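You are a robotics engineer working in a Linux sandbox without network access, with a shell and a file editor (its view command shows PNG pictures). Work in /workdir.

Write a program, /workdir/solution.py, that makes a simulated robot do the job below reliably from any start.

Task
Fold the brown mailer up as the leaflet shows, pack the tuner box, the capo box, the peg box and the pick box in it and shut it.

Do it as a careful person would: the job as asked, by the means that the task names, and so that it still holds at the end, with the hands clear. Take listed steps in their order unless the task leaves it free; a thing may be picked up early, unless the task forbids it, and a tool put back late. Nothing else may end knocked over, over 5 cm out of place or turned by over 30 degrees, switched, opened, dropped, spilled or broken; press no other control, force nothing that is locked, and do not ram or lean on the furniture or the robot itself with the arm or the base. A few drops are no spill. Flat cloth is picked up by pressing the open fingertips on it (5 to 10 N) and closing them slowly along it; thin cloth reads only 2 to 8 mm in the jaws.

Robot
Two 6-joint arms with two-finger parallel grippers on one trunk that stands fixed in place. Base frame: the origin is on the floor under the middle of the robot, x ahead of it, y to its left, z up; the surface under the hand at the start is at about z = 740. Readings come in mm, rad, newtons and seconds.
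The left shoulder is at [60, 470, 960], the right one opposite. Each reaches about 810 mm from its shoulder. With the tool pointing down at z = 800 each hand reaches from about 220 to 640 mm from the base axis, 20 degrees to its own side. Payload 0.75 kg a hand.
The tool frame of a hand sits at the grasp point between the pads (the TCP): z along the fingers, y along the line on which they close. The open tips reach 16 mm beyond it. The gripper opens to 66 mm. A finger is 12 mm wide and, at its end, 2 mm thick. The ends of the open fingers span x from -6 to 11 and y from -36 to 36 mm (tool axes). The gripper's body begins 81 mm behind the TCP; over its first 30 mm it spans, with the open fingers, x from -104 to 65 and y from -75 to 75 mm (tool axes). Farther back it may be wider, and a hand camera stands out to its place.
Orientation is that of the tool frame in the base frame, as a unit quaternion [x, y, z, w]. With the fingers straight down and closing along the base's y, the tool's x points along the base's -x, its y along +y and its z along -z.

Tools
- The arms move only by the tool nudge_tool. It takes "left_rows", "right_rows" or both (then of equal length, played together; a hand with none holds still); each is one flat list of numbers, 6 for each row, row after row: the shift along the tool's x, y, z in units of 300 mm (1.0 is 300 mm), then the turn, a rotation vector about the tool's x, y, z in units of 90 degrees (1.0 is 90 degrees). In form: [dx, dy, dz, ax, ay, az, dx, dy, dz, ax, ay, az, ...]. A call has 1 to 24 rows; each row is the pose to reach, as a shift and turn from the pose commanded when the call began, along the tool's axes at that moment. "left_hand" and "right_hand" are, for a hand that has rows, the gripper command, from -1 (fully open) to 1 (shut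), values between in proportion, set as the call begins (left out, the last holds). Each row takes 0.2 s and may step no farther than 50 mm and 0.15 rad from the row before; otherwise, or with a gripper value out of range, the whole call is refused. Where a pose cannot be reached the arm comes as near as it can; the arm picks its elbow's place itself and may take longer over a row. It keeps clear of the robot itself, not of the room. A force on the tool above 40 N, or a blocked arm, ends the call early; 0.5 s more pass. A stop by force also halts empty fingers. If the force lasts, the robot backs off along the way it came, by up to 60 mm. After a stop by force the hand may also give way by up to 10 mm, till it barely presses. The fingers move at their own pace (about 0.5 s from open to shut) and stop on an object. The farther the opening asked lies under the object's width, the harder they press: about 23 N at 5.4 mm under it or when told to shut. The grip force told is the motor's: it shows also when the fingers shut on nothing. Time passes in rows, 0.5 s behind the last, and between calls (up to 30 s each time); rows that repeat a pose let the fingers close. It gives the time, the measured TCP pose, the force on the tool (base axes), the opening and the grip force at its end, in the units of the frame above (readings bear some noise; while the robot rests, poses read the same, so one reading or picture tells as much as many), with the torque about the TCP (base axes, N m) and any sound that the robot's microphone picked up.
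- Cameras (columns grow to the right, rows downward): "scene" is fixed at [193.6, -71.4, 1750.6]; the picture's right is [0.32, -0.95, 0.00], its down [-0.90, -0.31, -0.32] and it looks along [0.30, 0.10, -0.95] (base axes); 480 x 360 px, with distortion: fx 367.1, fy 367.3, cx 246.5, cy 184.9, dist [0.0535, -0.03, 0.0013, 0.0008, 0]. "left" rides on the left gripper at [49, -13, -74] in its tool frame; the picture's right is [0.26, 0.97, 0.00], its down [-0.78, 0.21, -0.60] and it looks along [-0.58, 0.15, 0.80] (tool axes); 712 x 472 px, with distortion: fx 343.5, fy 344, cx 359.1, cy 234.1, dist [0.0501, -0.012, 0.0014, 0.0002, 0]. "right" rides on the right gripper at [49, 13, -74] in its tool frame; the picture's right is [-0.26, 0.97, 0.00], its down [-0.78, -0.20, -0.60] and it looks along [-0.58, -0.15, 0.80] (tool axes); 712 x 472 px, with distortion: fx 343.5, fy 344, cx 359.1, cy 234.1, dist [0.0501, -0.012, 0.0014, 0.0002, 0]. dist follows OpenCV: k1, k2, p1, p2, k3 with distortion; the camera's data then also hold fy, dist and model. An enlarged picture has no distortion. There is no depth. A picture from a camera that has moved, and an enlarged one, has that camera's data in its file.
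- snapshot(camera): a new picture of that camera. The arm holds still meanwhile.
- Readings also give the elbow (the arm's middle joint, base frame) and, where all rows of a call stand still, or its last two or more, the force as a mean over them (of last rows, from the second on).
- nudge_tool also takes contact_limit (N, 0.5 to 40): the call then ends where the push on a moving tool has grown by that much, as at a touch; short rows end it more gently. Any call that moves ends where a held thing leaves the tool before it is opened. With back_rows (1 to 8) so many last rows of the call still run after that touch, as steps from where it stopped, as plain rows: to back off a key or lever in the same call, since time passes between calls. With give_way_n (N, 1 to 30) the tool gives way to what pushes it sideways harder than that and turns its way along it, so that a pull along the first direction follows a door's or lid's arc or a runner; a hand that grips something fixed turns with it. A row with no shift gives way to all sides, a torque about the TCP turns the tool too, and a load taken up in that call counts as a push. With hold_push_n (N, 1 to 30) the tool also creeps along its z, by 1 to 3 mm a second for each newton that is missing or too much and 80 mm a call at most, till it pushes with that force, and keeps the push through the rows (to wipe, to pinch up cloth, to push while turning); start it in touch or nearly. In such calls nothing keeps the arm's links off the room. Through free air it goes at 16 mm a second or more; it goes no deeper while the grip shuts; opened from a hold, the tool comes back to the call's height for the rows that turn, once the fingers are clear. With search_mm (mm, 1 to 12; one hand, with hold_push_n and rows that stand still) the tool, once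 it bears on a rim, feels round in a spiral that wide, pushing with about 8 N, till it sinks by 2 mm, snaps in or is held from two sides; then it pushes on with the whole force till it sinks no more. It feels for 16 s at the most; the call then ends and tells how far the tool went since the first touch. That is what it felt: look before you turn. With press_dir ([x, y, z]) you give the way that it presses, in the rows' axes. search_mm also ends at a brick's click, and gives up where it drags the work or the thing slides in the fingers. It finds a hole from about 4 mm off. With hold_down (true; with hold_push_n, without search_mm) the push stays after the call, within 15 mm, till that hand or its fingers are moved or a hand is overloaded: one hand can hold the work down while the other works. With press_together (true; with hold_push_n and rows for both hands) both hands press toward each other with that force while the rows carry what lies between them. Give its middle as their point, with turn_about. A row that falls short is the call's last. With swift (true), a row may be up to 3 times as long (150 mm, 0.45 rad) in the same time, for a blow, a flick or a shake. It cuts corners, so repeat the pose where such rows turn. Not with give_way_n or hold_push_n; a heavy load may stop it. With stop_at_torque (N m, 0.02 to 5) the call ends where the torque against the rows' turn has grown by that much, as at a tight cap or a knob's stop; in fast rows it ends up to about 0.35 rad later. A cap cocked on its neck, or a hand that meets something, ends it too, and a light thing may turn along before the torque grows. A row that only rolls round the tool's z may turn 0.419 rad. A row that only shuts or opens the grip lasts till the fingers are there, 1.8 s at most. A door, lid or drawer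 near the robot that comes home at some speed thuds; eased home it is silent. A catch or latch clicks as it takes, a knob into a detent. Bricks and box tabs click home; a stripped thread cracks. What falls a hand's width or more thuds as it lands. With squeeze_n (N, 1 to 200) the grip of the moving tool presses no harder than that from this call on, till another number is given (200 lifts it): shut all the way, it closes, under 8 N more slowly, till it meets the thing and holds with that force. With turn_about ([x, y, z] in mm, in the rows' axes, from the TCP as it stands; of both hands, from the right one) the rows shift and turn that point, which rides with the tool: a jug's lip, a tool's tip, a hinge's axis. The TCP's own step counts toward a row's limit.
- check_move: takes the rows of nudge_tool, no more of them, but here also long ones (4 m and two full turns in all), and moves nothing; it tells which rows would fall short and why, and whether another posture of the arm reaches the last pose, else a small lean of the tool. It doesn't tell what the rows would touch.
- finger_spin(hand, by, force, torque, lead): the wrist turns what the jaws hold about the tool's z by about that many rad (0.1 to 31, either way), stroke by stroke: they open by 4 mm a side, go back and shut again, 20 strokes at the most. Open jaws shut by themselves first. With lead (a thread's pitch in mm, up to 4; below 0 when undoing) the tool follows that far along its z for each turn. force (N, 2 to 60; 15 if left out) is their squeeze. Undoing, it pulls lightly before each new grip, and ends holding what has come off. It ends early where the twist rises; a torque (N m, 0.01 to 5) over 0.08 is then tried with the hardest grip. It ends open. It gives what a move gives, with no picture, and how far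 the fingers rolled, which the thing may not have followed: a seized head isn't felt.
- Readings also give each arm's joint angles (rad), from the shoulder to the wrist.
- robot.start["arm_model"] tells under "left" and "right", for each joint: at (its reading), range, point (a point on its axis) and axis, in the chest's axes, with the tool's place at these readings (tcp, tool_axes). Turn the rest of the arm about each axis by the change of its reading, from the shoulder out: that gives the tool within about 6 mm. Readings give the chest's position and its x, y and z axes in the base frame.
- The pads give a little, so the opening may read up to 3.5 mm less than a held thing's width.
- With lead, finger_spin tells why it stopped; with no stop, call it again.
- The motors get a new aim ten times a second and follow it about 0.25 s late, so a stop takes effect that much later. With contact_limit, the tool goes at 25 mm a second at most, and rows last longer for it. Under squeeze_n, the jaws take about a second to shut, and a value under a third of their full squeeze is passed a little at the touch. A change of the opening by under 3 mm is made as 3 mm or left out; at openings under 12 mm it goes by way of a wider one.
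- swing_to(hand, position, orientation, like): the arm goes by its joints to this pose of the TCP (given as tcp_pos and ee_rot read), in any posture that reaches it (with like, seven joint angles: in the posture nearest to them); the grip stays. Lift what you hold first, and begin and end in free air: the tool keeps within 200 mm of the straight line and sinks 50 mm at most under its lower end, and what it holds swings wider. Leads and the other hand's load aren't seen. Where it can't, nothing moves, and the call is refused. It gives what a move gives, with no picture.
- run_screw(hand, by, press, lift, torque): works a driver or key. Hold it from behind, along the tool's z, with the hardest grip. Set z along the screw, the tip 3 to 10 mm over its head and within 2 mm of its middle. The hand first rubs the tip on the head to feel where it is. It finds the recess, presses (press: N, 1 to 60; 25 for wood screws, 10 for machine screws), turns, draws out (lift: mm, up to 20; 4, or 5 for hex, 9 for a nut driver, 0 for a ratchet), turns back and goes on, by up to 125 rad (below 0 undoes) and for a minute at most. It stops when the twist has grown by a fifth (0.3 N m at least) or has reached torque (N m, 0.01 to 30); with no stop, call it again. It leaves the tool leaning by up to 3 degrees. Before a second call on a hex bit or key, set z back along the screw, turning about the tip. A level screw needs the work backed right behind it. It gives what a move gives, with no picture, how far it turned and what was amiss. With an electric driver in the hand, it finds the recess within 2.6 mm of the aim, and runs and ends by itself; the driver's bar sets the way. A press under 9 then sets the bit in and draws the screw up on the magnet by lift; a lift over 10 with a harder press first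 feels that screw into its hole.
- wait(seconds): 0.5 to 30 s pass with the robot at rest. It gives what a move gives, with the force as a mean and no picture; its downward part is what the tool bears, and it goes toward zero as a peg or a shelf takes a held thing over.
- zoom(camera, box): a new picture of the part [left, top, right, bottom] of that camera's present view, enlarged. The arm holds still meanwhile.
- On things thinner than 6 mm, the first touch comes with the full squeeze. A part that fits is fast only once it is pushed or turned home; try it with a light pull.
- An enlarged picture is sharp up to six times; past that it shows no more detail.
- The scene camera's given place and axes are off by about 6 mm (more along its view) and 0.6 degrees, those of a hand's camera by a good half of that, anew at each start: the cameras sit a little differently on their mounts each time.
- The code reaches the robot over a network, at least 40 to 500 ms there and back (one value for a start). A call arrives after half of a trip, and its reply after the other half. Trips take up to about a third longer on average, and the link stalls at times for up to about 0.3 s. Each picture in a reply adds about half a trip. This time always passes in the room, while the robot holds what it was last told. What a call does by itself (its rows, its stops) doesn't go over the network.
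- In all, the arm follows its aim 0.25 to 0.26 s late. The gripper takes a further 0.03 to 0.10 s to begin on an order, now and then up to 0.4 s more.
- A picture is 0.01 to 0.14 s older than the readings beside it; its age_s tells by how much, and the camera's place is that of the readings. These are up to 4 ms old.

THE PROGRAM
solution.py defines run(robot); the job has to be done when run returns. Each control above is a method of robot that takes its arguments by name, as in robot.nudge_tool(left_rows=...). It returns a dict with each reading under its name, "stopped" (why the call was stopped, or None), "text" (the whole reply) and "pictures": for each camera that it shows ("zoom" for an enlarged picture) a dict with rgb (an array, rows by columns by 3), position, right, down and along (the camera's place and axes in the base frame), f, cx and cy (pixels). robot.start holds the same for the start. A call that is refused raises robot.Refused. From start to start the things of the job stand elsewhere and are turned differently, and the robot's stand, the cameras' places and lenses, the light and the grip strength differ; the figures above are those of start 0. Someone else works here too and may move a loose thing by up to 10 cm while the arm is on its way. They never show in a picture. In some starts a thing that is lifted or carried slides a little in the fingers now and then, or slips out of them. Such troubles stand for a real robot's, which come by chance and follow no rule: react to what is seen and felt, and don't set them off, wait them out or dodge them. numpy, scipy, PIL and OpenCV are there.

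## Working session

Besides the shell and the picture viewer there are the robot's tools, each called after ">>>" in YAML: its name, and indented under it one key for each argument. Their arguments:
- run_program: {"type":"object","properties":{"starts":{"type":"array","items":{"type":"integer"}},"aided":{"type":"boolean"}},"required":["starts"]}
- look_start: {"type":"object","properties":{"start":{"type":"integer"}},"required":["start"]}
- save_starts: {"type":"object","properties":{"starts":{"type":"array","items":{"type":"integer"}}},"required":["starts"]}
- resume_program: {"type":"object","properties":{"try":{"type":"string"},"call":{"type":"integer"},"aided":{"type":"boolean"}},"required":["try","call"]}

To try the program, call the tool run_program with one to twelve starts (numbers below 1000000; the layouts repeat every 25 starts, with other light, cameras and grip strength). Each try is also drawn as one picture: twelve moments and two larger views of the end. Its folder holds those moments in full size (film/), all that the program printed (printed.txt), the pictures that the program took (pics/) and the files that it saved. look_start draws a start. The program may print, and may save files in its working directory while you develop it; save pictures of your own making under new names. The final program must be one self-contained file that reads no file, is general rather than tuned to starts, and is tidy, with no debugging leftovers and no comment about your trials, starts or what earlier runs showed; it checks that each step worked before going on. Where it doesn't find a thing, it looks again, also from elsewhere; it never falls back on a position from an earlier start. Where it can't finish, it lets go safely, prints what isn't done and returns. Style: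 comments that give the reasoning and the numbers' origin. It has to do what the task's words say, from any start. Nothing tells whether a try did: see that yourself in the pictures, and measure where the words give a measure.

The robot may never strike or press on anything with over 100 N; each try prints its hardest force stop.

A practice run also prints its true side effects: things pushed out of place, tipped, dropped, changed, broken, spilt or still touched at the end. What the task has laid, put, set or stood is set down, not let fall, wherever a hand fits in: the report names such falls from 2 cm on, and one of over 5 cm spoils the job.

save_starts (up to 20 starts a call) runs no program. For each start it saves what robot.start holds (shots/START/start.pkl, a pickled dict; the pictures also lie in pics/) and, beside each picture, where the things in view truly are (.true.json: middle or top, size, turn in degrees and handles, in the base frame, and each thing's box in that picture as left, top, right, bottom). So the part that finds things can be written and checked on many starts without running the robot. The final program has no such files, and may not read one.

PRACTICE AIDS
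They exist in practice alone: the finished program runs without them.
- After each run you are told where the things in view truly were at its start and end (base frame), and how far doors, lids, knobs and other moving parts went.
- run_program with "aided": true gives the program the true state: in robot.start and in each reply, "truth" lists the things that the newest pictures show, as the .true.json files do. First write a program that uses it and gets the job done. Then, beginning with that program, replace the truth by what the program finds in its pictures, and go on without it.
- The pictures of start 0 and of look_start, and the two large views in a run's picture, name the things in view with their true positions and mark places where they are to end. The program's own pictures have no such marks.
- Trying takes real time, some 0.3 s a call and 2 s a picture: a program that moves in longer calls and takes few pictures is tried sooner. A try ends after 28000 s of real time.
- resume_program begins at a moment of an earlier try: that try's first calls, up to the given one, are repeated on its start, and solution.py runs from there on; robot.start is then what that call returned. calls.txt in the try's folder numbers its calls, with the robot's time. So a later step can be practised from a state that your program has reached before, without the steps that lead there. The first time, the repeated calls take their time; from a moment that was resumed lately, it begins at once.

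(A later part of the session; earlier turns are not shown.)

```bash
cd /workdir/w; cat src/a_geom.py src/b_arm.py
```

```text
import re
from collections import namedtuple

import numpy as np
import cv2
from scipy.interpolate import interp1d
from scipy.ndimage import map_coordinates
from scipy.optimize import least_squares
from scipy.spatial.transform import Rotation

# --------------------------------------------------------------------------
# Small geometry helpers. Lengths are in mm throughout.
# --------------------------------------------------------------------------
TABLE = 740.0                          # height of the table top, from the task
UP = np.array([0.0, 0.0, 1.0])
MIRROR = np.diag([1.0, -1.0, 1.0])
LEFT, RIGHT = 1, -1                    # a side is the sign of y
HAND = {LEFT: 'left', RIGHT: 'right'}


class Trouble(Exception):
    """A step could not be done; the text says which."""


def sin(deg):
    return np.sin(np.radians(deg))


def cos(deg):
    return np.cos(np.radians(deg))


def unit(v):
    v = np.asarray(v, float)
    return v / np.linalg.norm(v)


def rot(v):
    """Rotation matrix of a rotation vector."""
    return cv2.Rodrigues(np.asarray(v, float))[0]


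def rotvec(R):
    return Rotation.from_matrix(R).as_rotvec()


def rot_y(a):
    c, s = np.cos(a), np.sin(a)
    return np.array([[c, 0, s], [0, 1, 0], [-s, 0, c]])


def rot_z(a):
    c, s = np.cos(a), np.sin(a)
    return np.array([[c, -s, 0], [s, c, 0], [0, 0, 1]])


def wrap(a):
    return (a + np.pi) % (2 * np.pi) - np.pi


def frame(z, y):
    """Tool axes with the fingers along z, closing as nearly along y as can be."""
    z = unit(z)
    y = unit(y - z * np.dot(y, z))
    return np.column_stack([np.cross(y, z), y, z])


from a_geom import *
# --------------------------------------------------------------------------
# Kinematics. Link lengths and ranges are those of robot.start["arm_model"];
# its third joint never moves and is left out.
# --------------------------------------------------------------------------
LOW = np.array([-3.054, -1.815, 0.035, -3.054, -1.832, -3.054])
HIGH = np.array([3.054, 1.222, 3.107, 3.054, 2.199, 3.054])
WRIST_DOWN = np.array([0, 0, 0, 0, 1.5, 0])      # picks the unflipped wrist
DOWN = frame(-UP, [0, 1, 0])

# A joint stops short of its aim by its friction (rad), and sags by its load
# (rad per mm of lever). Both are added to every command, which brings the
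# fingertips from about 8 mm to about 1.5 mm of the wanted path.
FRICTION = np.array([2.7, 11.5, 6.5, 2.5, 2.5, 2.5]) * 1e-3
SAG = np.array([0, 38, 24, 25, 25, 0]) * 1e-6
# Stiffness of the joints (N mm per rad), from the force read against their lag.
STIFFNESS = np.array([65, 200, 190, 15, 45, 10]) * 1e3
NO_PUSH = np.zeros(3)


def shoulder(side):
    return np.array([60.0, 470.0 * side, 960.0])


def chain(side, q):
    """Points on the joint axes, the axes, and the pose of the TCP."""
    s, top = -side, shoulder(side)
    waist = rot_z(s * q[0])
    upper = waist @ rot_y(q[1])
    fore = upper @ rot_y(q[2])
    rolled = fore @ rot_z(s * q[3])
    tool = rolled @ rot_y(q[4]) @ rot_z(s * q[5])
    elbow = top + upper @ [60, 0, 300]
    wrist = elbow + 300 * fore[:, 2]
    points = np.array([top, top, elbow, elbow, wrist, wrist])
    axes = np.array([s * UP, waist[:, 1], waist[:, 1], s * fore[:, 2], rolled[:, 1], s * tool[:, 2]])
    return points, axes, wrist + 200 * tool[:, 2], tool


def forward(side, q):
    return chain(side, q)[2:]


def postures(side, p, R):
    """Both wrist postures that give the pose, with the elbow up."""
    s, w = -side, p - 200 * R[:, 2] - shoulder(side)
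    upper, bend = np.hypot(60, 300), np.arctan2(60, 300)
    c = (w @ w - upper ** 2 - 300 ** 2) / (600 * upper)
    if abs(c) > 1:
        return []
    e = np.arccos(c)
    q0 = np.arctan2(w[1], w[0])
    q1 = np.arctan2(np.hypot(w[0], w[1]), w[2]) - np.arctan2(300 * np.sin(e), upper + 300 * c) - bend
    M = (rot_z(q0) @ rot_y(q1 + e + bend)).T @ R
    q3, q4, q5 = np.arctan2(M[1, 2], M[0, 2]), np.arccos(np.clip(M[2, 2], -1, 1)), np.arctan2(M[2, 1], -M[2, 0])
    return [np.array([s * q0, q1, e + bend, s * q3, q4, s * q5]),
            np.array([s * q0, q1, e + bend, wrap(s * q3 + np.pi), -q4, wrap(s * q5 + np.pi)])]


def lead(side, q, push=NO_PUSH):
    """How far the command has to lead the joints to bear the arm's weight and push (N) with the fingertips."""
    points, axes, tcp, tool = chain(side, q)
    load = np.array([tcp, points[4], tcp, tcp, tcp, tcp])
    return (SAG * np.cross(axes, load - points)[:, 2]
            + np.cross(axes, tcp + 16 * tool[:, 2] - points) @ push / STIFFNESS)


def joint_line(start, end):
    """Joints turning evenly, but the two rolls wait while the wrist is stretched: there a pose doesn't tell them apart."""
    line = np.linspace(start, end, 60)
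    progress = np.r_[0, np.cumsum(np.clip(np.abs(line[1:, 4]) - 0.2, 1e-3, 0.3))]
    line[:, [3, 5]] = start[[3, 5]] + np.outer(progress / progress[-1], (end - start)[[3, 5]])
    return line


# What calibration finds for an arm, and how large each part may be: joint zeros
# (rad), the shoulder's place (mm) and lean (rad), the camera's place and turn.
ERROR_SPREAD = np.array([0.02, 0.01, 0.015, 0.05, 0.04, 0.05, 3, 3, 3, 0.007, 0.007,
                         3, 3, 3, 0.005, 0.005, 0.005])


Pose = namedtuple('Pose', 'p R push', defaults=[NO_PUSH])


def between(a, b, t):
    a, b = Pose(*a), Pose(*b)
    return Pose(a.p + t * (b.p - a.p), a.R @ rot(t * rotvec(a.R.T @ b.R)), a.push + t * (b.push - a.push))


def steps_between(a, b, step, turn):
    """Rows needed at `step` mm, `turn` rad and 6 N a row."""
    a, b = Pose(*a), Pose(*b)
    return 1 + int(max(np.linalg.norm(b.p - a.p) / step, np.linalg.norm(rotvec(a.R.T @ b.R)) / turn,
                       np.linalg.norm(b.push - a.push) / 6))


def moved(pose, by, push=NO_PUSH):
    return Pose(pose[0] + by, pose[1], push)


def withdrawn(pose, by):
    """The pose drawn back along the fingers."""
    return moved(pose, -by * pose[1][:, 2])


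class Arm:
    """One arm: its readings, its last command and its calibration."""

    def __init__(self, side, start):
        self.side, self.name = side, HAND[side]
        self.errors = np.zeros(len(ERROR_SPREAD))
        self.read(start)
        self.wanted = self.q.copy()             # what the joints should read
        self.push = NO_PUSH
        self.command = self.q + lead(side, self.q)
        self.in_step = False                    # is `command` known exactly?
        picture = start['pictures'][self.name]
        p, R = forward(side, self.q)
        view = np.column_stack([picture['right'], picture['down'], picture['along']])
        self.mount = R.T @ (picture['position'] - p), Rotation.from_matrix(R.T @ view).as_matrix()

    def read(self, reply):
        """Take the readings; the TCP reading refines the rounded joint angles."""
        q = np.delete(np.array(reply[self.name + '_joint angles']), 2)
        p = np.array(reply[self.name + '_tcp_pos'])
        R = Rotation.from_quat(reply[self.name + '_ee_rot']).as_matrix()
        points, axes, tcp, tool = chain(self.side, q)
        J = np.vstack([np.cross(axes, tcp - points).T, 100 * axes.T, 30 * np.eye(6)])
        miss = np.r_[p - tcp, 100 * rotvec(R @ tool.T), np.zeros(6)]
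        self.q = q + np.linalg.lstsq(J, miss, rcond=None)[0]
        self.width, self.squeeze = reply[self.name + '_width'], reply[self.name + '_grip_force']
        self.force = np.array(reply[self.name + '_wrist_force'])

    def pose(self, q=None, errors=None):
        """Where the TCP truly is at these joint readings (by default the present ones)."""
        errors = self.errors if errors is None else errors
        p, R = forward(self.side, (self.q if q is None else q) + errors[:6])
        lean, top = rot([*errors[9:11], 0]), shoulder(self.side)
        return lean @ (p - top) + top + errors[6:9], lean @ R

    def aim(self):
        """Where the TCP was last sent."""
        return Pose(*self.pose(self.wanted), self.push)

    def postures(self, pose):
        """All joint readings within range that put the TCP at a true pose."""
        lean, top = rot([*self.errors[9:11], 0]).T, shoulder(self.side)
        found = postures(self.side, lean @ (pose[0] - top - self.errors[6:9]) + top, lean @ pose[1])
        found = [q - self.errors[:6] for q in found]
        return [q for q in found if (q > LOW + 0.03).all() and (q < HIGH - 0.03).all()]

    def joints_for(self, pose, near=WRIST_DOWN):
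        """The posture nearest to `near`, or None if the pose is out of reach."""
        return min(self.postures(pose), key=lambda q: np.abs(q - near).sum(), default=None)

    def follow(self, q, pose):
        """The joints at a pose close to that of q."""
        found = self.joints_for(pose, q)
        if found is None or np.abs(found - q).max() > 1:
            raise Trouble('the %s hand cannot reach %s' % (self.name, np.round(pose[0])))
        return found

    def posture_for(self, way):
        """The nearest posture at the first pose from which the arm can follow all the others."""
        for start in sorted(self.postures(way[0]), key=lambda q: np.abs(q - self.wanted).sum() + abs(q[3])):
            try:
                q = start
                for a, b in zip(way, way[1:]):
                    for t in np.linspace(0, 1, 1 + steps_between(a, b, 15, 0.07))[1:]:
                        q = self.follow(q, between(a, b, t))
                return start
            except Trouble:
                pass
        raise Trouble('the %s hand cannot work at %s' % (self.name, np.round(way[0][0])))

    def camera(self, picture, q=None, errors=None):
        """The picture with its camera put where it truly was."""
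        errors = self.errors if errors is None else errors
        p, R = self.pose(q, errors)
        view = R @ rot(errors[14:]) @ self.mount[1]
        return dict(picture, position=p + R @ (self.mount[0] + errors[11:14]),
                    right=view[:, 0], down=view[:, 1], along=view[:, 2])


class Arms:
    """Moves both arms along true paths. A `ways` maps a side to its poses."""

    def __init__(self, robot):
        self.robot = robot
        self.arm = {side: Arm(side, robot.start) for side in HAND}

    def take(self, reply):
        for arm in self.arm.values():
            arm.read(reply)
        return reply

    def synchronise(self, arm):
        """Rows count from the last command, which is never reported; swing_to sets it outright."""
        p, R = forward(arm.side, arm.command)
        try:
            self.take(self.robot.swing_to(hand=arm.name, position=p.tolist(), orientation=Rotation.from_matrix(R).as_quat().tolist(),
                                          like=np.insert(arm.command, 2, 0).tolist()))
            arm.in_step = True
        except self.robot.Refused:
            arm.in_step = False

    def send(self, paths, **options):
        """Run paths of (joints, push), one entry a row. Returns the rows done and why it stopped, or None."""
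        count = max(len(path) for path in paths.values())
        plans = {}
        for side, path in paths.items():
            path = [(self.arm[side].wanted, self.arm[side].push), *path, *[path[-1]] * (count + 2 - len(path))]
            aims = np.array([q + lead(side, q, push) for q, push in path])
            way = np.clip(np.diff(aims, axis=0) / 3e-4, -1, 1)
            way[-2] = way[-3]                   # push till the joints are there, then relax
            plans[side] = [(*step, aim + FRICTION * w) for step, aim, w in zip(path[1:], aims[1:], way)]
        for part in np.array_split(np.arange(count + 2), (count + 25) // 24):
            for side, plan in plans.items():
                arm = self.arm[side]
                p0, R0 = forward(side, arm.command)
                poses = [forward(side, plan[i][2]) for i in part]
                rows = [np.r_[R0.T @ (p - p0) / 300, rotvec(R0.T @ R) / (np.pi / 2)] for p, R in poses]
                options[arm.name + '_rows'] = np.concatenate(rows).tolist()
            reply = self.take(self.robot.nudge_tool(**options))
            stopped = reply['stopped'] or ('out of reach' in reply['text'] and 'a row fell short')
            if stopped:
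                for arm in self.arm.values():   # a stop drops the commands of both arms
                    arm.wanted, arm.push, arm.command = arm.q, NO_PUSH, arm.q + lead(arm.side, arm.q)
                for arm in self.arm.values():
                    self.synchronise(arm)
                row = re.search(r'row (\d+)', stopped)
                return part[0] + (int(row.group(1)) - 1 if row else 0), stopped
            for side, plan in plans.items():
                self.arm[side].wanted, self.arm[side].push, self.arm[side].command = plan[part[-1]]
        return count, None

    def play(self, paths, jaws=None, **options):
        """Like send, but goes on after a force stop that happens on the path.

        The force read includes up to 20 N of joint friction, so a firm press can trip the limit."""
        for side, width in (jaws or {}).items():
            options[HAND[side] + '_hand'] = float(np.clip(1 - width / 33, -1, 1))
        holding = {side: [(arm.wanted, arm.push)] for side, arm in self.arm.items() if arm.push.any()}
        for _ in range(3):
            done, stopped = self.send(paths, **options)
            if not stopped:
                return
            paths = {side: path[max(0, min(done - 1, len(path) - 1)):] for side, path in {**holding, **paths}.items()}
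            off = max(np.linalg.norm(forward(side, path[0][0])[0] - forward(side, self.arm[side].q)[0]) for side, path in paths.items())
            if 'force' not in stopped or off > 15 or not holding and not any(path[0][1].any() for path in paths.values()):
                break
            paths = {side: [(path[0][0], 0.4 * path[0][1])] + [(q, 0.85 * push) for q, push in path] for side, path in paths.items()}
        raise Trouble('the move was stopped: ' + stopped)

    def move(self, ways, step=10.0, turn=0.07, **options):
        """Go straight through the poses, `step` mm and `turn` rad a row at most."""
        now = {side: self.arm[side].aim() for side in ways}
        paths = {side: [(self.arm[side].wanted, self.arm[side].push)] for side in ways}
        for k in range(max(len(way) for way in ways.values())):
            goal = {side: way[min(k, len(way) - 1)] for side, way in ways.items()}
            n = max(steps_between(now[side], goal[side], step, turn) for side in ways)
            for side, path in paths.items():
                for t in np.arange(1, n + 1) / n:
                    pose = between(now[side], goal[side], t)
                    path.append((self.arm[side].follow(path[-1][0], pose), pose.push))
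            now = goal
        self.play({side: path[1:] for side, path in paths.items()}, **options)

    def swing(self, ways, **options):
        """Go through free air to the first pose of each way, in a posture that allows the rest of it."""
        goals = {side: self.arm[side].posture_for(way) for side, way in ways.items()}
        lines = {side: joint_line(self.arm[side].wanted, q) for side, q in goals.items()}
        # A row may step 50 mm and 0.15 rad; the rest is left for the friction term.
        rows = 0
        for side, line in lines.items():
            poses = [forward(side, q) for q in line]
            rows = np.maximum(rows, [max(np.linalg.norm(a[0] - b[0]) / 32, np.linalg.norm(rotvec(a[1].T @ b[1])) / 0.11, jump / 0.2)
                                     for a, b, jump in zip(poses, poses[1:], np.abs(np.diff(line, axis=0)).max(1))])
        rows = np.r_[0, np.cumsum(rows + 1e-6)]
        at = np.linspace(0, rows[-1], 2 + int(rows[-1]))[1:]
        self.play({side: [(q, NO_PUSH) for q in interp1d(rows, line, axis=0)(at)] for side, line in lines.items()}, **options)
        for side, q in goals.items():
            arm = self.arm[side]
            if not arm.in_step or np.abs(arm.q - q).max() > 0.5:
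                self.synchronise(arm)

    def grip(self, jaws, **options):
        """Set the openings (mm) and give the fingers time to get there."""
        self.play({side: [(self.arm[side].wanted, self.arm[side].push)] * 3 for side in jaws}, jaws, **options)

    def park(self, *sides):
        """Take the hands up and out of the scene camera's view of the work."""
        self.swing({side: [(np.array([290.0, 390.0 * side, 1010.0]), DOWN)] for side in sides or HAND})
```

```bash
cd /workdir/w; cat src/c_model.py src/d_see.py
```

```text
from b_arm import *
# --------------------------------------------------------------------------
# The mailer. Its own axes: origin in the middle of the floor panel, u toward
# the lid, v to the left, z up from the table. The outlines were measured on
# pictures of the flat blank. A fold angle is 0 when flat, 90 when made.
# --------------------------------------------------------------------------
CARD = 3.0                     # thickness
HINGE_Z = CARD / 2             # creases lie in the card's middle plane
WALL_U = 55.5                  # creases of the front and back wall
EAR_V, OUTER_V, TOP_V, INNER_V, EDGE_V = 90.0, 93.3, 150.4, 157.0, 211.3
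LID_U, FLAP_U, WING_V = 112.3, 218.5, 82.1
TAG = {LEFT: 'L', RIGHT: 'R'}


def make_panels():
    """name -> (parent, point on the crease, crease axis, flat outline)."""
    def flip(points, su, sv):
        return [(su * u, sv * v) for u, v in points]

    def strip(u0, u1, v0, v1):
        return [(-u0, v0), (u0, v0), (u1, v1), (-u1, v1)]

    notch = [(-112 + 11 * sin(a), 11 * cos(a)) for a in range(0, 181, 45)]
    flap = [(FLAP_U, 76.8), (249.5, 76.8), (259.5, 74.1), (266.8, 66.8), (269.5, 56.8)]
    ear = [(58.8, EAR_V), (58.8, 137), (62, 140.2), (94.5, 140.2), (108, 116), (110.5, EAR_V)]
    wing = [(114.8, WING_V), (118, 95), (128, 108), (143, 120), (160, 129.2), (196, 129.2), (212.5, WING_V)]
    panels = {
        'floor': (None, None, None, strip(WALL_U, WALL_U, -OUTER_V, OUTER_V)),
        'front': ('floor', (-WALL_U, 0), (0, 1),
                  [(-WALL_U, -EAR_V), (-WALL_U, EAR_V), (-112, EAR_V)] + notch + [(-112, -EAR_V)]),
        'back': ('floor', (WALL_U, 0), (0, -1), [(WALL_U, -EAR_V), (WALL_U, EAR_V), (LID_U, EAR_V), (LID_U, -EAR_V)]),
        'lid': ('back', (LID_U, 0), (0, -1), [(LID_U, -WING_V), (LID_U, WING_V), (FLAP_U, WING_V), (FLAP_U, -WING_V)]),
        'flap': ('lid', (FLAP_U, 0), (0, -1), flap + flip(flap[::-1], 1, -1)),
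    }
    for s, t in TAG.items():
        panels['backear' + t] = ('back', (0, EAR_V * s), (s, 0), flip(ear, 1, s))
        panels['frontear' + t] = ('front', (0, EAR_V * s), (s, 0), flip(ear, -1, s))
        panels['outer' + t] = ('floor', (0, OUTER_V * s), (s, 0), strip(56.5, 56.5, OUTER_V * s, TOP_V * s))
        panels['top' + t] = ('outer' + t, (0, TOP_V * s), (s, 0), strip(53, 52.6, TOP_V * s, INNER_V * s))
        panels['inner' + t] = ('top' + t, (0, INNER_V * s), (s, 0), strip(52.6, 49.6, INNER_V * s, EDGE_V * s))
        panels['wing' + t] = ('lid', (0, WING_V * s), (s, 0), flip(wing, 1, s))
    return panels


PANELS = make_panels()


class Mailer(dict):
    """The mailer's state: x, y (mm) and yaw (degrees) of its floor, how far the floor is
    tipped up about its front crease, and every fold angle."""

    def __missing__(self, name):
        return 0.0

    def but(self, **changes):
        return Mailer(self, **changes)

    def axes(self):
        return rot_z(np.radians(self['yaw'])) @ rot_y(-np.radians(self['tipped']))

    def point(self, uvz):
        front = np.array([self['x'] - WALL_U * cos(self['yaw']), self['y'] - WALL_U * sin(self['yaw']), TABLE])
        return (np.asarray(uvz, float) + [WALL_U, 0, 0]) @ self.axes().T + front

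    def local(self, p):
        return (p - self.point([0, 0, 0])) @ self.axes()

    def placed(self):
        """name -> (R, t) that take flat coordinates, z from the middle plane, to the room."""
        out = {'floor': (self.axes(), self.point([0, 0, HINGE_Z]))}
        for name, (parent, at, axis, _) in PANELS.items():
            if parent:
                R, t = out[parent]
                fold, at = rot(np.radians(self[name]) * np.array([*axis, 0.0])), np.array([*at, 0.0])
                out[name] = R @ fold, t + R @ (at - fold @ at)
        return out

    def tcp(self, side, uvz, R, tip, push=NO_PUSH):
        """The TCP pose that puts the tool point `tip` at uvz.

        All is given as for the left hand, and mirrored for the right one."""
        p = np.asarray(uvz, float) - R @ tip
        if side == RIGHT:
            p, R, push = MIRROR @ p, MIRROR @ R @ MIRROR, MIRROR @ push
        return Pose(self.point(p), self.axes() @ R, self.axes() @ push)

    def riding(self, side, panel, uv, R, tip, push=NO_PUSH):
        """Like tcp, but the place and R are given on a panel of the flat blank and fold with it."""
        turn, shift = self.placed()[panel + TAG[side] * (panel not in PANELS)]
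        flip = np.eye(3) if side == LEFT else MIRROR
        return Pose(turn @ flip @ (np.array([*uv, 0.0]) - R @ tip) + shift, turn @ flip @ R @ flip, push)


from c_model import *
# --------------------------------------------------------------------------
# Seeing the mailer. Its faces are brown; the table is grey and its cut edges
# are nearly black, so red minus blue drops to nothing along its outline.
# --------------------------------------------------------------------------


def project(camera, points):
    d = np.asarray(points, float) - camera['position']
    z = np.maximum(d @ camera['along'], 1.0)
    x, y = d @ camera['right'] / z, d @ camera['down'] / z
    if camera.get('dist') is not None:
        k1, k2, p1, p2, k3 = camera['dist']
        r2 = np.minimum(x * x + y * y, 3.0)
        g = 1 + k1 * r2 + k2 * r2 ** 2 + k3 * r2 ** 3
        x, y = (x * g + 2 * p1 * x * y + p2 * (r2 + 2 * x * x),
                y * g + p1 * (r2 + 2 * y * y) + 2 * p2 * x * y)
    return np.stack([camera['f'] * x + camera['cx'], camera.get('fy', camera['f']) * y + camera['cy']], -1)


def view_axes(camera):
    return np.column_stack([camera['right'], camera['down'], camera['along']])


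def shifted(camera, by):
    """The camera moved by by[:3] (mm) and turned by by[3:] (rad)."""
    view = rot(by[3:]) @ view_axes(camera)
    return dict(camera, position=camera['position'] + by[:3], right=view[:, 0], down=view[:, 1], along=view[:, 2])


def sample(image, pixels, outside=0.0):
    return map_coordinates(image, [pixels[..., 1], pixels[..., 0]], order=1, cval=outside)


def table_colour(rgb):
    """The table is the commonest of the bright things that are least brown."""
    f = cv2.GaussianBlur(rgb.astype(np.float32), (0, 0), 1.5)
    grey, warmth = f.mean(2), np.log((f[..., 0] + 4) / (f[..., 2] + 4))
    bright = grey > 0.6 * np.percentile(grey, 90)
    return np.median(f[bright & (warmth < np.percentile(warmth[bright], 10) + 0.1)], 0)


class Sight:
    """A picture with its true camera, its colours taken relative to the table's."""

    def __init__(self, camera, white=None):
        self.camera = camera
        white = table_colour(camera['rgb']) if white is None else white
        self.colour = cv2.GaussianBlur(camera['rgb'].astype(np.float32), (0, 0), 0.7) / white.astype(np.float32)
        self.brown = self.colour[..., 0] - self.colour[..., 2]
        # The arms are the only broad dark grey things; what they hide counts neither way.
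        dark = (self.colour.mean(2) < 0.42) & (self.brown < 0.05)
        arms = cv2.morphologyEx(dark.astype(np.uint8), cv2.MORPH_OPEN, np.ones((9, 9), np.uint8))
        self.brown[cv2.dilate(arms, np.ones((7, 7), np.uint8)) > 0] = np.nan


def make_marks(spacing=4.0):
    """Points along all panel borders: panel number, flat place, outward normal."""
    marks, fences = [], []
    for number, (_, _, _, outline) in enumerate(PANELS.values()):
        outline = np.array(outline, np.float32)
        if cv2.contourArea(outline, True) < 0:
            outline = outline[::-1]
        for a, b in zip(outline, np.roll(outline, -1, 0)):
            length = np.linalg.norm(b - a)
            t, n = (b - a) / length, int((length - 3) / spacing)
            marks += [(number, *(a + t * (1.5 + (k + 0.5) / n * (length - 3))), 0, t[1], -t[0], 0) for k in range(n)]
        hull = cv2.convexHull(outline)[:, 0].astype(float)
        sides = np.roll(hull, -1, 0) - hull
        normals = sides[:, ::-1] * [1, -1] / np.linalg.norm(sides, axis=1)[:, None]
        fences.append((normals, (normals * hull).sum(1)))
    marks = np.array(marks, float)
    return marks[:, 0].astype(int), marks[:, 1:4], marks[:, 4:7], fences


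MARK_PANEL, MARK_AT, MARK_OUT, FENCES = make_marks()


def panel_poses(mailer):
    placed = mailer.placed().values()
    return np.array([R for R, _ in placed]), np.array([t for _, t in placed])


def first_hit(poses, eye, targets):
    """For rays from the eye: how far along (1 is the target) a card face is met, and whose."""
    nearest, whose = np.full(len(targets), np.inf), np.full(len(targets), -1)
    for number, (R, t, (normals, limits)) in enumerate(zip(*poses, FENCES)):
        start, ray = (eye - t) @ R, (targets - eye) @ R
        far = (np.sign(start[2]) * CARD / 2 - start[2]) / (ray[:, 2] + 1e-12)
        hit = (far > 0) & (far < nearest) & ((start[:2] + far[:, None] * ray[:, :2]) @ normals.T < limits).all(1)
        nearest[hit], whose[hit] = far[hit], number
    return nearest, whose


class Border:
    """The marks at which a camera sees a brown face end, for one state of the mailer."""

    def __init__(self, mailer, camera):
        poses = panel_poses(mailer)
        R, t = poses[0][MARK_PANEL], poses[1][MARK_PANEL]
        eye, normal = camera['position'], R[:, :, 2]
        flat = MARK_AT + np.outer(np.sign(((eye - t) * normal).sum(1)), UP) * CARD / 2
        at, out = np.einsum('nij,nj->ni', R, flat) + t, np.einsum('nij,nj->ni', R, MARK_OUT)
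        distance = np.linalg.norm(at - eye, axis=1)
        ray, pixel = (at - eye) / distance[:, None], distance / camera['f']
        across = np.cross(np.cross(normal, out), ray)
        across /= np.linalg.norm(across, axis=1)[:, None]
        across *= np.sign((across * out).sum(1))[:, None]
        step = across * pixel[:, None]
        seen = (first_hit(poses, eye, at - 0.5 * step)[1] == MARK_PANEL) & (first_hit(poses, eye, at - 3 * step)[1] >= 0)
        # Just outside there has to be no other face, or else the panel's own dark cut edge.
        band = -CARD * np.sign(flat[:, 2]) * (normal * across).sum(1) / pixel
        beyond = np.minimum(first_hit(poses, eye, at + step)[0], first_hit(poses, eye, at + 3 * step)[0])
        keep = seen & (np.isinf(beyond) | (band > 1.8) & ((beyond - 1) * distance > 6))
        self.panel, self.flat, self.at = MARK_PANEL[keep], flat[keep], at[keep]
        self.pixels = project(camera, self.at)
        self.normals = project(camera, self.at + step[keep]) - self.pixels
        along = project(camera, self.at + np.cross(normal, out)[keep]) - self.pixels
        along /= np.linalg.norm(along, axis=1)[:, None]
        self.normals -= along * (self.normals * along).sum(1)[:, None]
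        self.normals /= np.linalg.norm(self.normals, axis=1)[:, None]

    def points(self, mailer):
        R, t = panel_poses(mailer)
        return np.einsum('nij,nj->ni', R[self.panel], self.flat) + t[self.panel]

    def match(self, sight, reach):
        """Search `reach` pixels either way. Returns the pixels found, which were, and which were in view."""
        steps = np.arange(-reach - 2, reach + 2.01, 0.5)
        brown = sample(sight.brown, self.pixels[:, None] + steps[None, :, None] * self.normals[:, None], np.nan)
        inner, outer = brown[:, :-8], np.minimum(brown[:, 8:], brown[:, 6:-2])
        drop = np.nan_to_num(brown[:, 2:-6] - brown[:, 6:-2])
        score = drop * ((outer < 0.55 * inner) & (inner > 0.05)) * (1 - 0.3 * (steps[4:-4] / reach) ** 2)
        rows, best = np.arange(len(score)), score.argmax(1)
        k = np.clip(best, 1, score.shape[1] - 2)
        a, b, c = drop[rows, k - 1], drop[rows, k], drop[rows, k + 1]
        offset = steps[4 + k] + 0.5 * np.clip((a - c) / (2 * (a - 2 * b + c) - 1e-9), -1, 1)
        found = (k == best) & (score[rows, k] > 0.025)
        return self.pixels + offset[:, None] * self.normals, found, np.isfinite(brown[:, len(steps) // 2])


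def robust_step(misses, x, spread, scale):
    """One Gauss-Newton step on pixel misses, with a prior of the given spread round 0."""
    e = misses(x)
    J = np.column_stack([(misses(x + d) - e) / d.sum() for d in np.diag(spread * 0.01)])
    weights = 1 / (1 + (e / scale) ** 2)
    H = J.T @ (J * weights[:, None]) + np.diag(spread ** -2.0)
    return x - np.linalg.solve(H, J.T @ (weights * e) + x / spread ** 2), H


def locate_camera(sight, mailer):
    """Where a camera stood, from its view of the flat blank: (camera, information matrix) or None."""
    told = sight.camera
    # An arm's pose is off by up to 6 degrees: first try picture shifts and rolls that large.
    mask = cv2.GaussianBlur(np.nan_to_num(np.clip(sight.brown / 0.2, 0, 1) * 2 - 1), (0, 0), 3)
    shifts = np.mgrid[-60:61:6, -60:61:6].reshape(2, -1).T
    best, x = -np.inf, np.zeros(6)
    for roll in np.radians(np.arange(-8, 9, 2)):
        border = Border(mailer, shifted(told, np.r_[0, 0, 0, roll * told['along']]))
        at = border.pixels + shifts[:, None]
        score = (sample(mask, at - 5 * border.normals) - sample(mask, at + 5 * border.normals)).sum(1)
        if score.max() > best:
            best, (du, dv) = score.max(), 0.85 * shifts[score.argmax()] / told['f']
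            x[3:] = roll * told['along'] + dv * told['right'] - du * told['down']
    for reach in (20, 12, 8, 5, 4, 3):
        border = Border(mailer, shifted(told, x))
        pixels, found, in_view = border.match(sight, reach)
        if found.sum() < 60:
            return None

        def misses(by):
            return ((project(shifted(told, by), border.at) - pixels) * border.normals).sum(1)[found]

        for _ in range(3):
            x, H = robust_step(misses, x, np.array([15, 15, 15, 0.1, 0.1, 0.1]), max(0.7, reach / 6))
    if (np.abs(misses(x)) < 1).sum() < 0.7 * in_view.sum():
        return None
    return shifted(told, x), H


def refine(sights, mailer, spread, reaches=(8, 5, 3, 3)):
    """Fit the named parts of the state; `spread` tells how far each may be off."""
    names, x = list(spread), np.zeros(len(spread))

    def state(by):
        return mailer.but(**{name: mailer[name] + d for name, d in zip(names, by)})

    for reach in reaches:
        borders = [Border(state(x), sight.camera) for sight in sights]
        matches = [border.match(sight, reach) for border, sight in zip(borders, sights)]

        def misses(by):
            return np.concatenate([((project(s.camera, b.points(state(by))) - m[0]) * b.normals).sum(1)[m[1]]
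                                   for s, b, m in zip(sights, borders, matches)])

        for _ in range(2):
            x, _ = robust_step(misses, x, np.array(list(spread.values()), float), max(0.7, reach / 5))
    return state(x)


def agreement(sights, mailer, names=PANELS):
    """How many border marks of these panels are in view, and the share of them that is seen in place."""
    numbers = [list(PANELS).index(name) for name in names]
    hits = total = 0
    for sight in sights:
        border = Border(mailer, sight.camera)
        pixels, found, in_view = border.match(sight, 3)
        mine = np.isin(border.panel, numbers) & in_view
        hits += (mine & found & (np.linalg.norm(pixels - border.pixels, axis=1) < 1.5)).sum()
        total += mine.sum()
    return total, hits / max(total, 1)
```

```bash
cd /workdir/w; cat src/e_look.py src/f_fold.py
```

```text
from d_see import *
# --------------------------------------------------------------------------
# Looking and calibrating.
# --------------------------------------------------------------------------
POSE = ('x', 'y', 'yaw')

# Views of the flat blank for calibration, as for the left hand: lean of the
# fingers toward the robot and toward the other side (as slopes), roll (rad),
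# the camera's distance, and how far left of the middle it looks. They differ
# in every joint and span the postures in which the hands then work.
CALIBRATION_VIEWS = ((0, 0.35, 0, 330, 60), (-0.1, 0.5, 1.5, 280, 30), (0, 1.2, 1.5, 260, 90),
                     (0, 1.4, 0, 260, 90), (0.3, 1.0, 0.4, 260, 20), (-0.5, 0.9, -1.3, 260, 60),
                     (0.3, 0.3, -1.2, 280, 110), (-0.6, 0.1, 2.4, 260, 110))


def find_blank(sight):
    """The flat blank anywhere within reach, by matching its shape on a map of the table."""
    cell, reach = 4.0, 75                       # mm; cells from the middle to the farthest corner
    xs, ys = np.arange(-100, 900, cell), np.arange(-600, 600, cell)
    ground = np.stack([*np.meshgrid(xs, ys, indexing='ij'), np.full((len(xs), len(ys)), TABLE)], -1)
    brown = sample(sight.brown, project(sight.camera, ground), np.nan)
    brown = np.nan_to_num(np.clip(brown / 0.2, 0, 1) * 2 - 1).astype(np.float32)
    best = -np.inf, None
    for yaw in range(-180, 180, 4):
        shape = np.zeros((2 * reach + 1,) * 2, np.uint8)
        for _, _, _, outline in PANELS.values():
            corners = np.array(outline) @ rot_z(np.radians(yaw))[:2, :2].T / cell + reach
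            cv2.fillPoly(shape, [np.round(corners[:, ::-1]).astype(np.int32)], 1)
        # Only a band each side of the outline counts, so the wooden floor gains nothing.
        brush = np.ones((7, 7), np.uint8)
        pattern = 2.0 * shape - cv2.erode(shape, brush) - cv2.dilate(shape, brush)
        score = cv2.matchTemplate(brown, pattern.astype(np.float32), cv2.TM_CCORR)
        i, j = np.unravel_index(score.argmax(), score.shape)
        if score[i, j] > best[0]:
            best = score[i, j], Mailer(x=xs[i + reach], y=ys[j + reach], yaw=float(yaw))
    return refine([sight], best[1], dict(x=10, y=10, yaw=5))


class Eyes(Arms):
    """The arms with their cameras and what is known of the mailer."""

    def __init__(self, robot):
        super().__init__(robot)
        self.scene = dict(robot.start['pictures']['scene'])
        self.scene_error = np.zeros(6)
        self.mailer = None

    def overview(self):
        return Sight(shifted(self.robot.snapshot(camera='scene')['pictures']['scene'], self.scene_error))

    def close_view(self, points):
        """An enlarged scene picture that just holds these points."""
        pixels = project(shifted(self.scene, self.scene_error), points)
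        size = np.array(self.scene['rgb'].shape[1::-1], float)
        middle = (pixels.max(0) + pixels.min(0)) / 2
        half = size / 2 * np.clip(((np.ptp(pixels, axis=0) + 12) / size).max(), 1 / 6, 1)
        middle = np.clip(middle, half, size - half)
        box = [int(round(v)) for v in (*(middle - half), *(middle + half))]
        return Sight(shifted(self.robot.zoom(camera='scene', box=box)['pictures']['zoom'], self.scene_error))

    def mailer_view(self, mailer=None, names=PANELS):
        placed = (mailer or self.mailer).placed()
        return self.close_view([placed[n][0] @ [*p, 0] + placed[n][1] for n in names for p in PANELS[n][3]])

    def hand_view(self, side):
        arm = self.arm[side]
        return Sight(arm.camera(self.robot.snapshot(camera=arm.name)['pictures'][arm.name]))

    def look_for_blank(self):
        """Find the flat blank with the scene camera. Returns the close view too."""
        for _ in range(3):
            rough = find_blank(self.overview())
            sight = self.mailer_view(rough)
            located = locate_camera(sight, rough)
            if located:
                return refine([sight], rough, dict(x=10, y=10, yaw=5)), sight
            self.park()
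        raise Trouble('the flat mailer was not found')

    def calibration_views(self, side, blank):
        arm, views = self.arm[side], []
        for back, across, roll, distance, v in CALIBRATION_VIEWS:
            R = frame([-back, -side * across, -1], [0, 1, 0]) @ rot_z(side * roll)
            eye = blank.point([20, 0, 0]) + [0, side * v, 0] - distance * R @ unit([-0.35, 0, 0.93])
            eye[0] = max(eye[0], 270)           # off the robot's deck
            p = eye - R @ arm.mount[0]
            p[2] = max(p[2], TABLE + 100)
            while (q := arm.joints_for((p, R))) is None or q[2] < 0.6:
                p += [-3, 10 * side, 0]         # back toward the shoulder till the elbow is bent
                if abs(p[1]) > 400:
                    break
            else:
                self.swing({side: [(p, R)]})
                sight = self.hand_view(side)
                located = locate_camera(sight, blank)
                if located:
                    # Edge noise of half a pixel, plus what the arm model can't explain.
                    spread = np.linalg.inv(located[1]) / 4 + np.diag([0.3] * 3 + [0.001] * 3) ** 2
                    views.append((arm, arm.q.copy(), located[0], np.linalg.cholesky(np.linalg.inv(spread)).T))
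        self.park(side)
        return views

    def calibrate(self):
        """Use the flat blank as a target to find the errors of both arms and all cameras."""
        n = len(ERROR_SPREAD)
        spread = np.r_[ERROR_SPREAD, ERROR_SPREAD, 12, 12, 0.02]
        for _ in range(4):
            blank, sight = self.look_for_blank()
            views = {side: self.calibration_views(side, blank) for side in HAND}
            after, _ = self.look_for_blank()
            if max(abs(after[k] - blank[k]) for k in POSE) > 1 or min(map(len, views.values())) < 5:
                continue                        # it was moved meanwhile, or badly seen
            middle = blank.point([0, 0, 0])

            def corrected(camera, x):
                """A camera located against the blank, when the blank truly lies x[-3:] farther."""
                lever = camera['position'] - middle
                return shifted(camera, np.r_[rot_z(x[-1]) @ lever - lever + [x[-3], x[-2], 0], 0, 0, x[-1]])

            def misses(x):
                out = [x / spread]
                for arm, q, located, weight in views[LEFT] + views[RIGHT]:
                    model = arm.camera({}, q, x[:n] if arm.side == LEFT else x[n:2 * n])
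                    seen = corrected(located, x)
                    out.append(weight @ np.r_[model['position'] - seen['position'],
                                              rotvec(view_axes(model) @ view_axes(seen).T)])
                return np.concatenate(out)

            fit = least_squares(misses, 0 * spread, x_scale=spread, loss='soft_l1', f_scale=3, max_nfev=12)
            if np.median(np.abs(fit.fun[len(spread):])) > 2:
                continue
            x = fit.x
            self.arm[LEFT].errors, self.arm[RIGHT].errors = x[:n], x[n:2 * n]
            seen, told = corrected(locate_camera(sight, blank)[0], x), sight.camera
            self.scene_error = np.r_[seen['position'] - told['position'], rotvec(view_axes(seen) @ view_axes(told).T)]
            self.mailer = blank.but(x=blank['x'] + x[-3], y=blank['y'] + x[-2], yaw=blank['yaw'] + np.degrees(x[-1]))
            return
        raise Trouble('the arms could not be calibrated on the flat mailer')


from e_look import *
# --------------------------------------------------------------------------
# Folding. Poses are given in the mailer's axes as for the left hand.
# --------------------------------------------------------------------------
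U, V = np.array([1.0, 0, 0]), np.array([0, 1.0, 0])
OPEN, SHUT = 66.0, 0.0
TIP = np.array([2.5, 0, 16])           # the shut fingertips, in the tool's axes
SLIDING = 0.5                          # friction of card on the table
FOR_FRONT = dict(x=350.0, y=45.0, yaw=-10.0)
FOR_BACK = dict(x=360.0, y=20.0, yaw=2.0)


def finger(width, which=1):
    """The inner edge of one fingertip, in the tool's axes."""
    return TIP + [0, which * width / 2, 0]


def leaning(out, back=0.0, jaws=V):
    """Fingers down, the wrist leaning `out` degrees to the hand's side and `back` toward the robot."""
    return frame([sin(back) / cos(back), -sin(out) / cos(out), -1], jaws)


class Folder(Eyes):

    def at(self, side, uvz, R, tip=TIP, push=NO_PUSH):
        return self.mailer.tcp(side, uvz, R, tip, np.asarray(push, float))

    def slide(self, goal):
        """Drag the mailer with a fingertip each side; they grip it better than the table does."""
        R, press = leaning(30), 4.0
        self.swing({s: [self.at(s, (0, 122, 70), R)] for s in HAND}, jaws={s: SHUT for s in HAND})
        self.move({s: [self.at(s, (0, 122, z), R, push=-f * UP) for z, f in ((10, 0), (CARD, 0), (CARD, press))] for s in HAND})
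        start, ways = self.mailer, {s: [] for s in HAND}
        for t in np.linspace(0, 1, 6):
            self.mailer = start.but(**{k: start[k] + t * (goal[k] - start[k]) for k in POSE})
            for s in HAND:
                ways[s].append(self.at(s, (0, 122, CARD), R, push=-press * UP))
        for s, way in ways.items():
            steps = np.diff([pose.p for pose in way], axis=0)
            ways[s] = [Pose(p, R, push + SLIDING * press * step / (np.linalg.norm(step) + 0.1))
                       for (p, R, push), step in zip(way, [steps[0], *steps])]
        self.move(ways, step=8)
        R = leaning(30)
        self.move({s: [self.at(s, (0, 122, z), R) for z in (CARD, 10, 70)] for s in HAND})

    def track(self, **spread):
        sight = self.mailer_view()
        self.mailer = refine([sight], self.mailer, dict(dict(x=5, y=5, yaw=3), **spread), (12, 8, 5, 3, 3))
        return sight

    def shift(self, by):
        """The mailer has been dragged this far along its own axes."""
        x, y, _ = self.mailer.point(by)
        self.mailer = self.mailer.but(x=x, y=y)

    def note(self, side, tag='', tip=TIP):
        pass

    def hold(self, side, u, v, out=45, force=7):
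        """Pin the mailer down with shut fingertips."""
        R = leaning(out)
        self.swing({side: [self.at(side, (u, v, 50), R)]}, jaws={side: SHUT})
        self.move({side: [self.at(side, (u, v, z), R, push=-f * UP) for z, f in ((10, 0), (CARD + 1, 0), (CARD + 1, force))]})

    def lift_off(self, side, by=50):
        p, R, _ = self.arm[side].aim()
        self.move({side: [(p, R), (p + 12 * UP, R), (p + by * UP, R)]})

    def tip_at(self, side, tip=TIP):
        """Where a tool point is, in the mailer's axes as for the left hand."""
        p, R = self.arm[side].pose()
        return self.mailer.local(p + R @ (tip * [1, side, 1])) * [1, side, 1]

    def pinch_pose(self, side, pinned, out, tilt, width, push=NO_PUSH, roll=1, back=0):
        """The inner fingertip at `pinned`, the outer one farther out and `tilt` degrees up."""
        jaws = out * cos(tilt) + UP * sin(tilt)
        R = frame((out * sin(tilt) - UP * cos(tilt)) * cos(back) + U * sin(back), roll * jaws)
        return self.at(side, pinned + jaws * (width + 2) / 2, R, push=push)

    def raise_panel(self, side, crease, out, r, angle=0, roll=1, stages=5):
        """Work a panel up until it stands between the shut jaws of one hand."""
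        arm, pinned, level = self.arm[side], np.array([*crease, CARD]) - 5 * out, -2.5
        press = -13 * UP

        def tilt(first, last, width, push, **options):
            steps = np.linspace(first, last, 2 + int(abs(last - first) / 8))[1:]
            self.move({side: [self.pinch_pose(side, pinned, out, t, width, push, roll) for t in steps]}, **options)

        width = min(OPEN, r * cos(angle) + 9)
        above, near, on, pressed = (self.pinch_pose(side, pinned + z * UP, out, level, width, push, roll)
                                    for z, push in ((70, NO_PUSH), (9, NO_PUSH), (0, NO_PUSH), (0, press)))
        self.swing({side: [above, on, self.pinch_pose(side, pinned, out, 54, width - 20, roll=roll)]}, jaws={side: width})
        self.move({side: [near, on, pressed]}, step=8)
        self.note(side, 'down')
        for _ in range(stages):
            self.grip({side: r - 12 if angle < 8 else SHUT}, squeeze_n=8.5 if angle < 28 else 14)
            self.grip({side: r - 12 if angle < 8 else SHUT})
            self.note(side, 'pinched')
            width = arm.width
            if width < 35:
                break
            if width > r - 6:
                pinned = pinned + out * ((self.tip_at(side) - pinned) @ out - width / 2 - 1)
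            tilt(level, 54, width, press - 3 * out, turn=0.05)
            self.note(side, 'up')
            if arm.width < (r - 14 if angle < 8 else 1):
                return False
            width = arm.width
            tilt(54, 25, width, 0.8 * press, turn=0.05)
            tilt(25, level, min(width + 8, OPEN), 0.8 * press, jaws={side: min(width + 8, OPEN)})
            self.move({side: [self.arm[side].aim()._replace(push=press)]})
            self.note(side, 'level')
            angle += 18
        else:
            return True
        self.move({side: [self.pinch_pose(side, pinned, out, level, CARD, press, roll)]}, squeeze_n=200, step=3)
        self.note(side, 'shut')
        return True

    def fork_pose(self, side, crease, out, angle, r=10, push=NO_PUSH, roll=-1, mailer=None):
        """The jaws astride a panel that stands at this angle, their tips r from its crease."""
        radial = out * cos(angle) + UP * sin(angle)
        R = frame(-radial, roll * (out * sin(angle) - UP * cos(angle)))
        return (mailer or self.mailer).tcp(side, np.array([*crease, HINGE_Z]) + r * radial, R, TIP, np.array(push, float))

    def lid_grip(self, mailer, push=NO_PUSH, short=0, pitch=0, tip=TIP, at=(WALL_U + 88, 72)):
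        """The right hand astride the side edge of the lid, near its crease."""
        R = frame(-(V * cos(26) + U * sin(26)) * cos(pitch) - UP * sin(pitch), UP)
        return mailer.riding(RIGHT, 'lid', at, R, tip + [0, 0, short], mailer.axes() @ push)

    def fold_front(self):
        if not self.raise_panel(LEFT, (-WALL_U, 60), -U, 56.5, roll=-1):
            raise Trouble('front')
        at = self.tip_at(LEFT)
        self.move({LEFT: [self.fork_pose(LEFT, at[:2], -U, a, at[2] + 1.5, -8 * UP) for a in (95, 105, 115, 125, 132, 138)]})
        self.note(LEFT, 'fork')
        self.move({LEFT: [self.fork_pose(LEFT, at[:2], -U, a, at[2] + 1.5, -3 * UP) for a in (125, 110, 95, 82)]}, turn=0.1)
        self.mailer['front'] = 70
        self.note(LEFT, 'forked')
        self.track(x=10, y=10, yaw=5, front=10)
        self.overfold_front()

    def overfold_front(self):
        """One fingertip pins the floor while the other presses the wall down toward it."""
        def pose(tilt, width, press, z=0):
            return self.pinch_pose(LEFT, np.array([-5, 60, CARD + z]), -U, tilt, width, -press * UP, -1)

        self.move({LEFT: [moved(self.arm[LEFT].aim(), 8 * UP)]}, jaws={LEFT: OPEN})
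        self.move({LEFT: [pose(0, OPEN, 0, 7), pose(0, OPEN, 0), pose(0, OPEN, 10), pose(18, OPEN, 10), pose(36, OPEN, 10)]}, step=8)
        self.note(LEFT, 'tilted', finger(68, 1))
        for width in (52, 39, 29):
            self.move({LEFT: [pose(36, width, 10)]}, step=3, jaws={LEFT: width}, squeeze_n=200)
            self.note(LEFT, 'closed', finger(width + 2, 1))
        tilt = 36
        for _ in range(3):
            u, _, z = self.tip_at(LEFT, finger(self.arm[LEFT].width + 2, -1))
            short = 145 - np.degrees(np.arctan2(z - CARD, -WALL_U - u))
            print('short', short)
            if short < 2:
                break
            width, tilt = width - 3.5, tilt - np.clip(short - 5, -3, 3)
            self.move({LEFT: [pose(tilt, width, 11)]}, step=3, jaws={LEFT: width})
            self.note(LEFT, 'more', finger(width + 2, 1))
        self.robot.wait(seconds=8)
        self.note(LEFT, 'held', finger(width + 2, 1))
        self.move({LEFT: [pose(36, 46, 8)]}, step=4, jaws={LEFT: 46})
        self.move({LEFT: [pose(30, OPEN, 8), pose(15, OPEN, 8), pose(0, OPEN, 6), pose(0, OPEN, 0), pose(0, OPEN, 0, 6)]}, jaws={LEFT: OPEN})
        self.mailer['front'] = 87
        self.note(LEFT, 'released', finger(68, 1))
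        self.track(x=10, y=10, yaw=5, front=6)
        self.move({LEFT: [self.fork_pose(LEFT, (-WALL_U, 60), -U, 88, 5)]})
        self.grip({LEFT: SHUT})
        self.note(LEFT, 'gripped')

    def fold_back(self):
        self.shift((self.tip_at(LEFT)[0] + WALL_U) * U)
        at, start = self.tip_at(LEFT), self.mailer

        def fork(angle, lift=0, push=NO_PUSH, r=0):
            p, R, push = self.fork_pose(LEFT, at[:2], -U, angle, at[2] - HINGE_Z + r, push)
            return Pose(p + lift * UP, R, push)

        def scoop(v):
            return self.lid_grip(start, pitch=36, tip=finger(50, -1) - [0, 5, 0], at=(WALL_U + 88 + (v - 72) * 0.3, v))

        def carry(pitch, push=NO_PUSH, **state):
            self.mailer = start.but(**state)
            return self.lid_grip(self.mailer, push, pitch=pitch, tip=finger(50, -1) + [0, 1.5, 0], at=(WALL_U + 88, 68))

        self.move({LEFT: [fork(90), fork(92, 60, UP)]}, step=6)
        self.note(LEFT, 'lifted')
        p, R, _ = scoop(145)
        self.swing({RIGHT: [(p + 70 * UP, R)] + [self.lid_grip(start.but(back=a)) for a in (30, 60, 90, 120)]}, jaws={RIGHT: 50})
        self.move({RIGHT: [scoop(145), scoop(100)]}, step=6)
        self.note(RIGHT, 'under', finger(50, -1))
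        self.move({LEFT: [fork(86)], RIGHT: [carry(10, tipped=19)]}, step=5, turn=0.05)
        self.note(RIGHT, 'carried', finger(50, -1))
        self.grip({LEFT: 34})
        self.move({LEFT: [fork(88, r=80)]})
        R = leaning(8, 27, -V)
        self.swing({LEFT: [start.tcp(LEFT, (15, -10, z), R, TIP) for z in (110, 0)]}, jaws={LEFT: SHUT})
        self.move({LEFT: [start.tcp(LEFT, (15, -10, 30), R, TIP)]})
        self.note(LEFT, 'over')
        for tipped, back, force in ((12, 15, 5), (6, 30, 7), (0, 48, 9)):
            way = {RIGHT: [carry(6, 2 * UP, tipped=tipped, back=back)],
                   LEFT: [start.tcp(LEFT, (15, -10, CARD + 72 * sin(tipped)), R, TIP, -force * UP)]}
            self.move(way, step=4)
            self.note(LEFT, 'break'); self.note(RIGHT, 'break', finger(50, -1))
        self.mailer = start.but(back=56)
        self.move({RIGHT: [self.lid_grip(self.mailer)]}, step=8, jaws={RIGHT: SHUT}, squeeze_n=200)
        self.note(RIGHT, 'gripped')
        if not 1 < self.arm[RIGHT].width < 6:
            raise Trouble('lid missed')
        for a, f in ((66, 1), (76, 2), (86, 4), (96, 6)):
            self.mailer = start.but(back=a)
            self.move({RIGHT: [self.lid_grip(self.mailer, np.array([-2.5, 1, -f]))],
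                       LEFT: [start.tcp(LEFT, (15, -10, CARD), R, TIP, np.array([1, -1, -9]))]}, step=6, turn=0.05)
            self.note(RIGHT, 'up')
        drag = np.array([-2, 0, -6])
        self.move({RIGHT: [self.lid_grip(self.mailer, drag)],
                   LEFT: [start.tcp(LEFT, at, R, TIP) for at in ((15, -10, CARD), (11, -10, 15), (-20, 20, 120))]})
        self.park(LEFT)
        self.note(RIGHT, 'alone')
        for back in (106, 116, 126, 136, 146):
            t = min(1, (back - 96) / 30)
            self.mailer = start.but(back=back, **{k: start[k] + t * (FOR_BACK[k] - start[k]) for k in ('y', 'yaw')})
            self.move({RIGHT: [self.lid_grip(self.mailer, drag, pitch=(106 - back) / 5)]}, step=6, turn=0.05)
            self.note(RIGHT, 'drag')
        self.overview(); self.note(RIGHT, 'drag')
        self.robot.wait(seconds=8)
        self.move({RIGHT: [self.lid_grip(self.mailer.but(back=a), drag * (a - 85) / 50) for a in (130, 115, 100, 87)]})
        self.note(RIGHT, 'back')
        self.mailer['back'] = 86
        self.grip({RIGHT: 30})
        self.move({RIGHT: [self.lid_grip(self.mailer, short=75)]})
        self.note(RIGHT, 'off')
```

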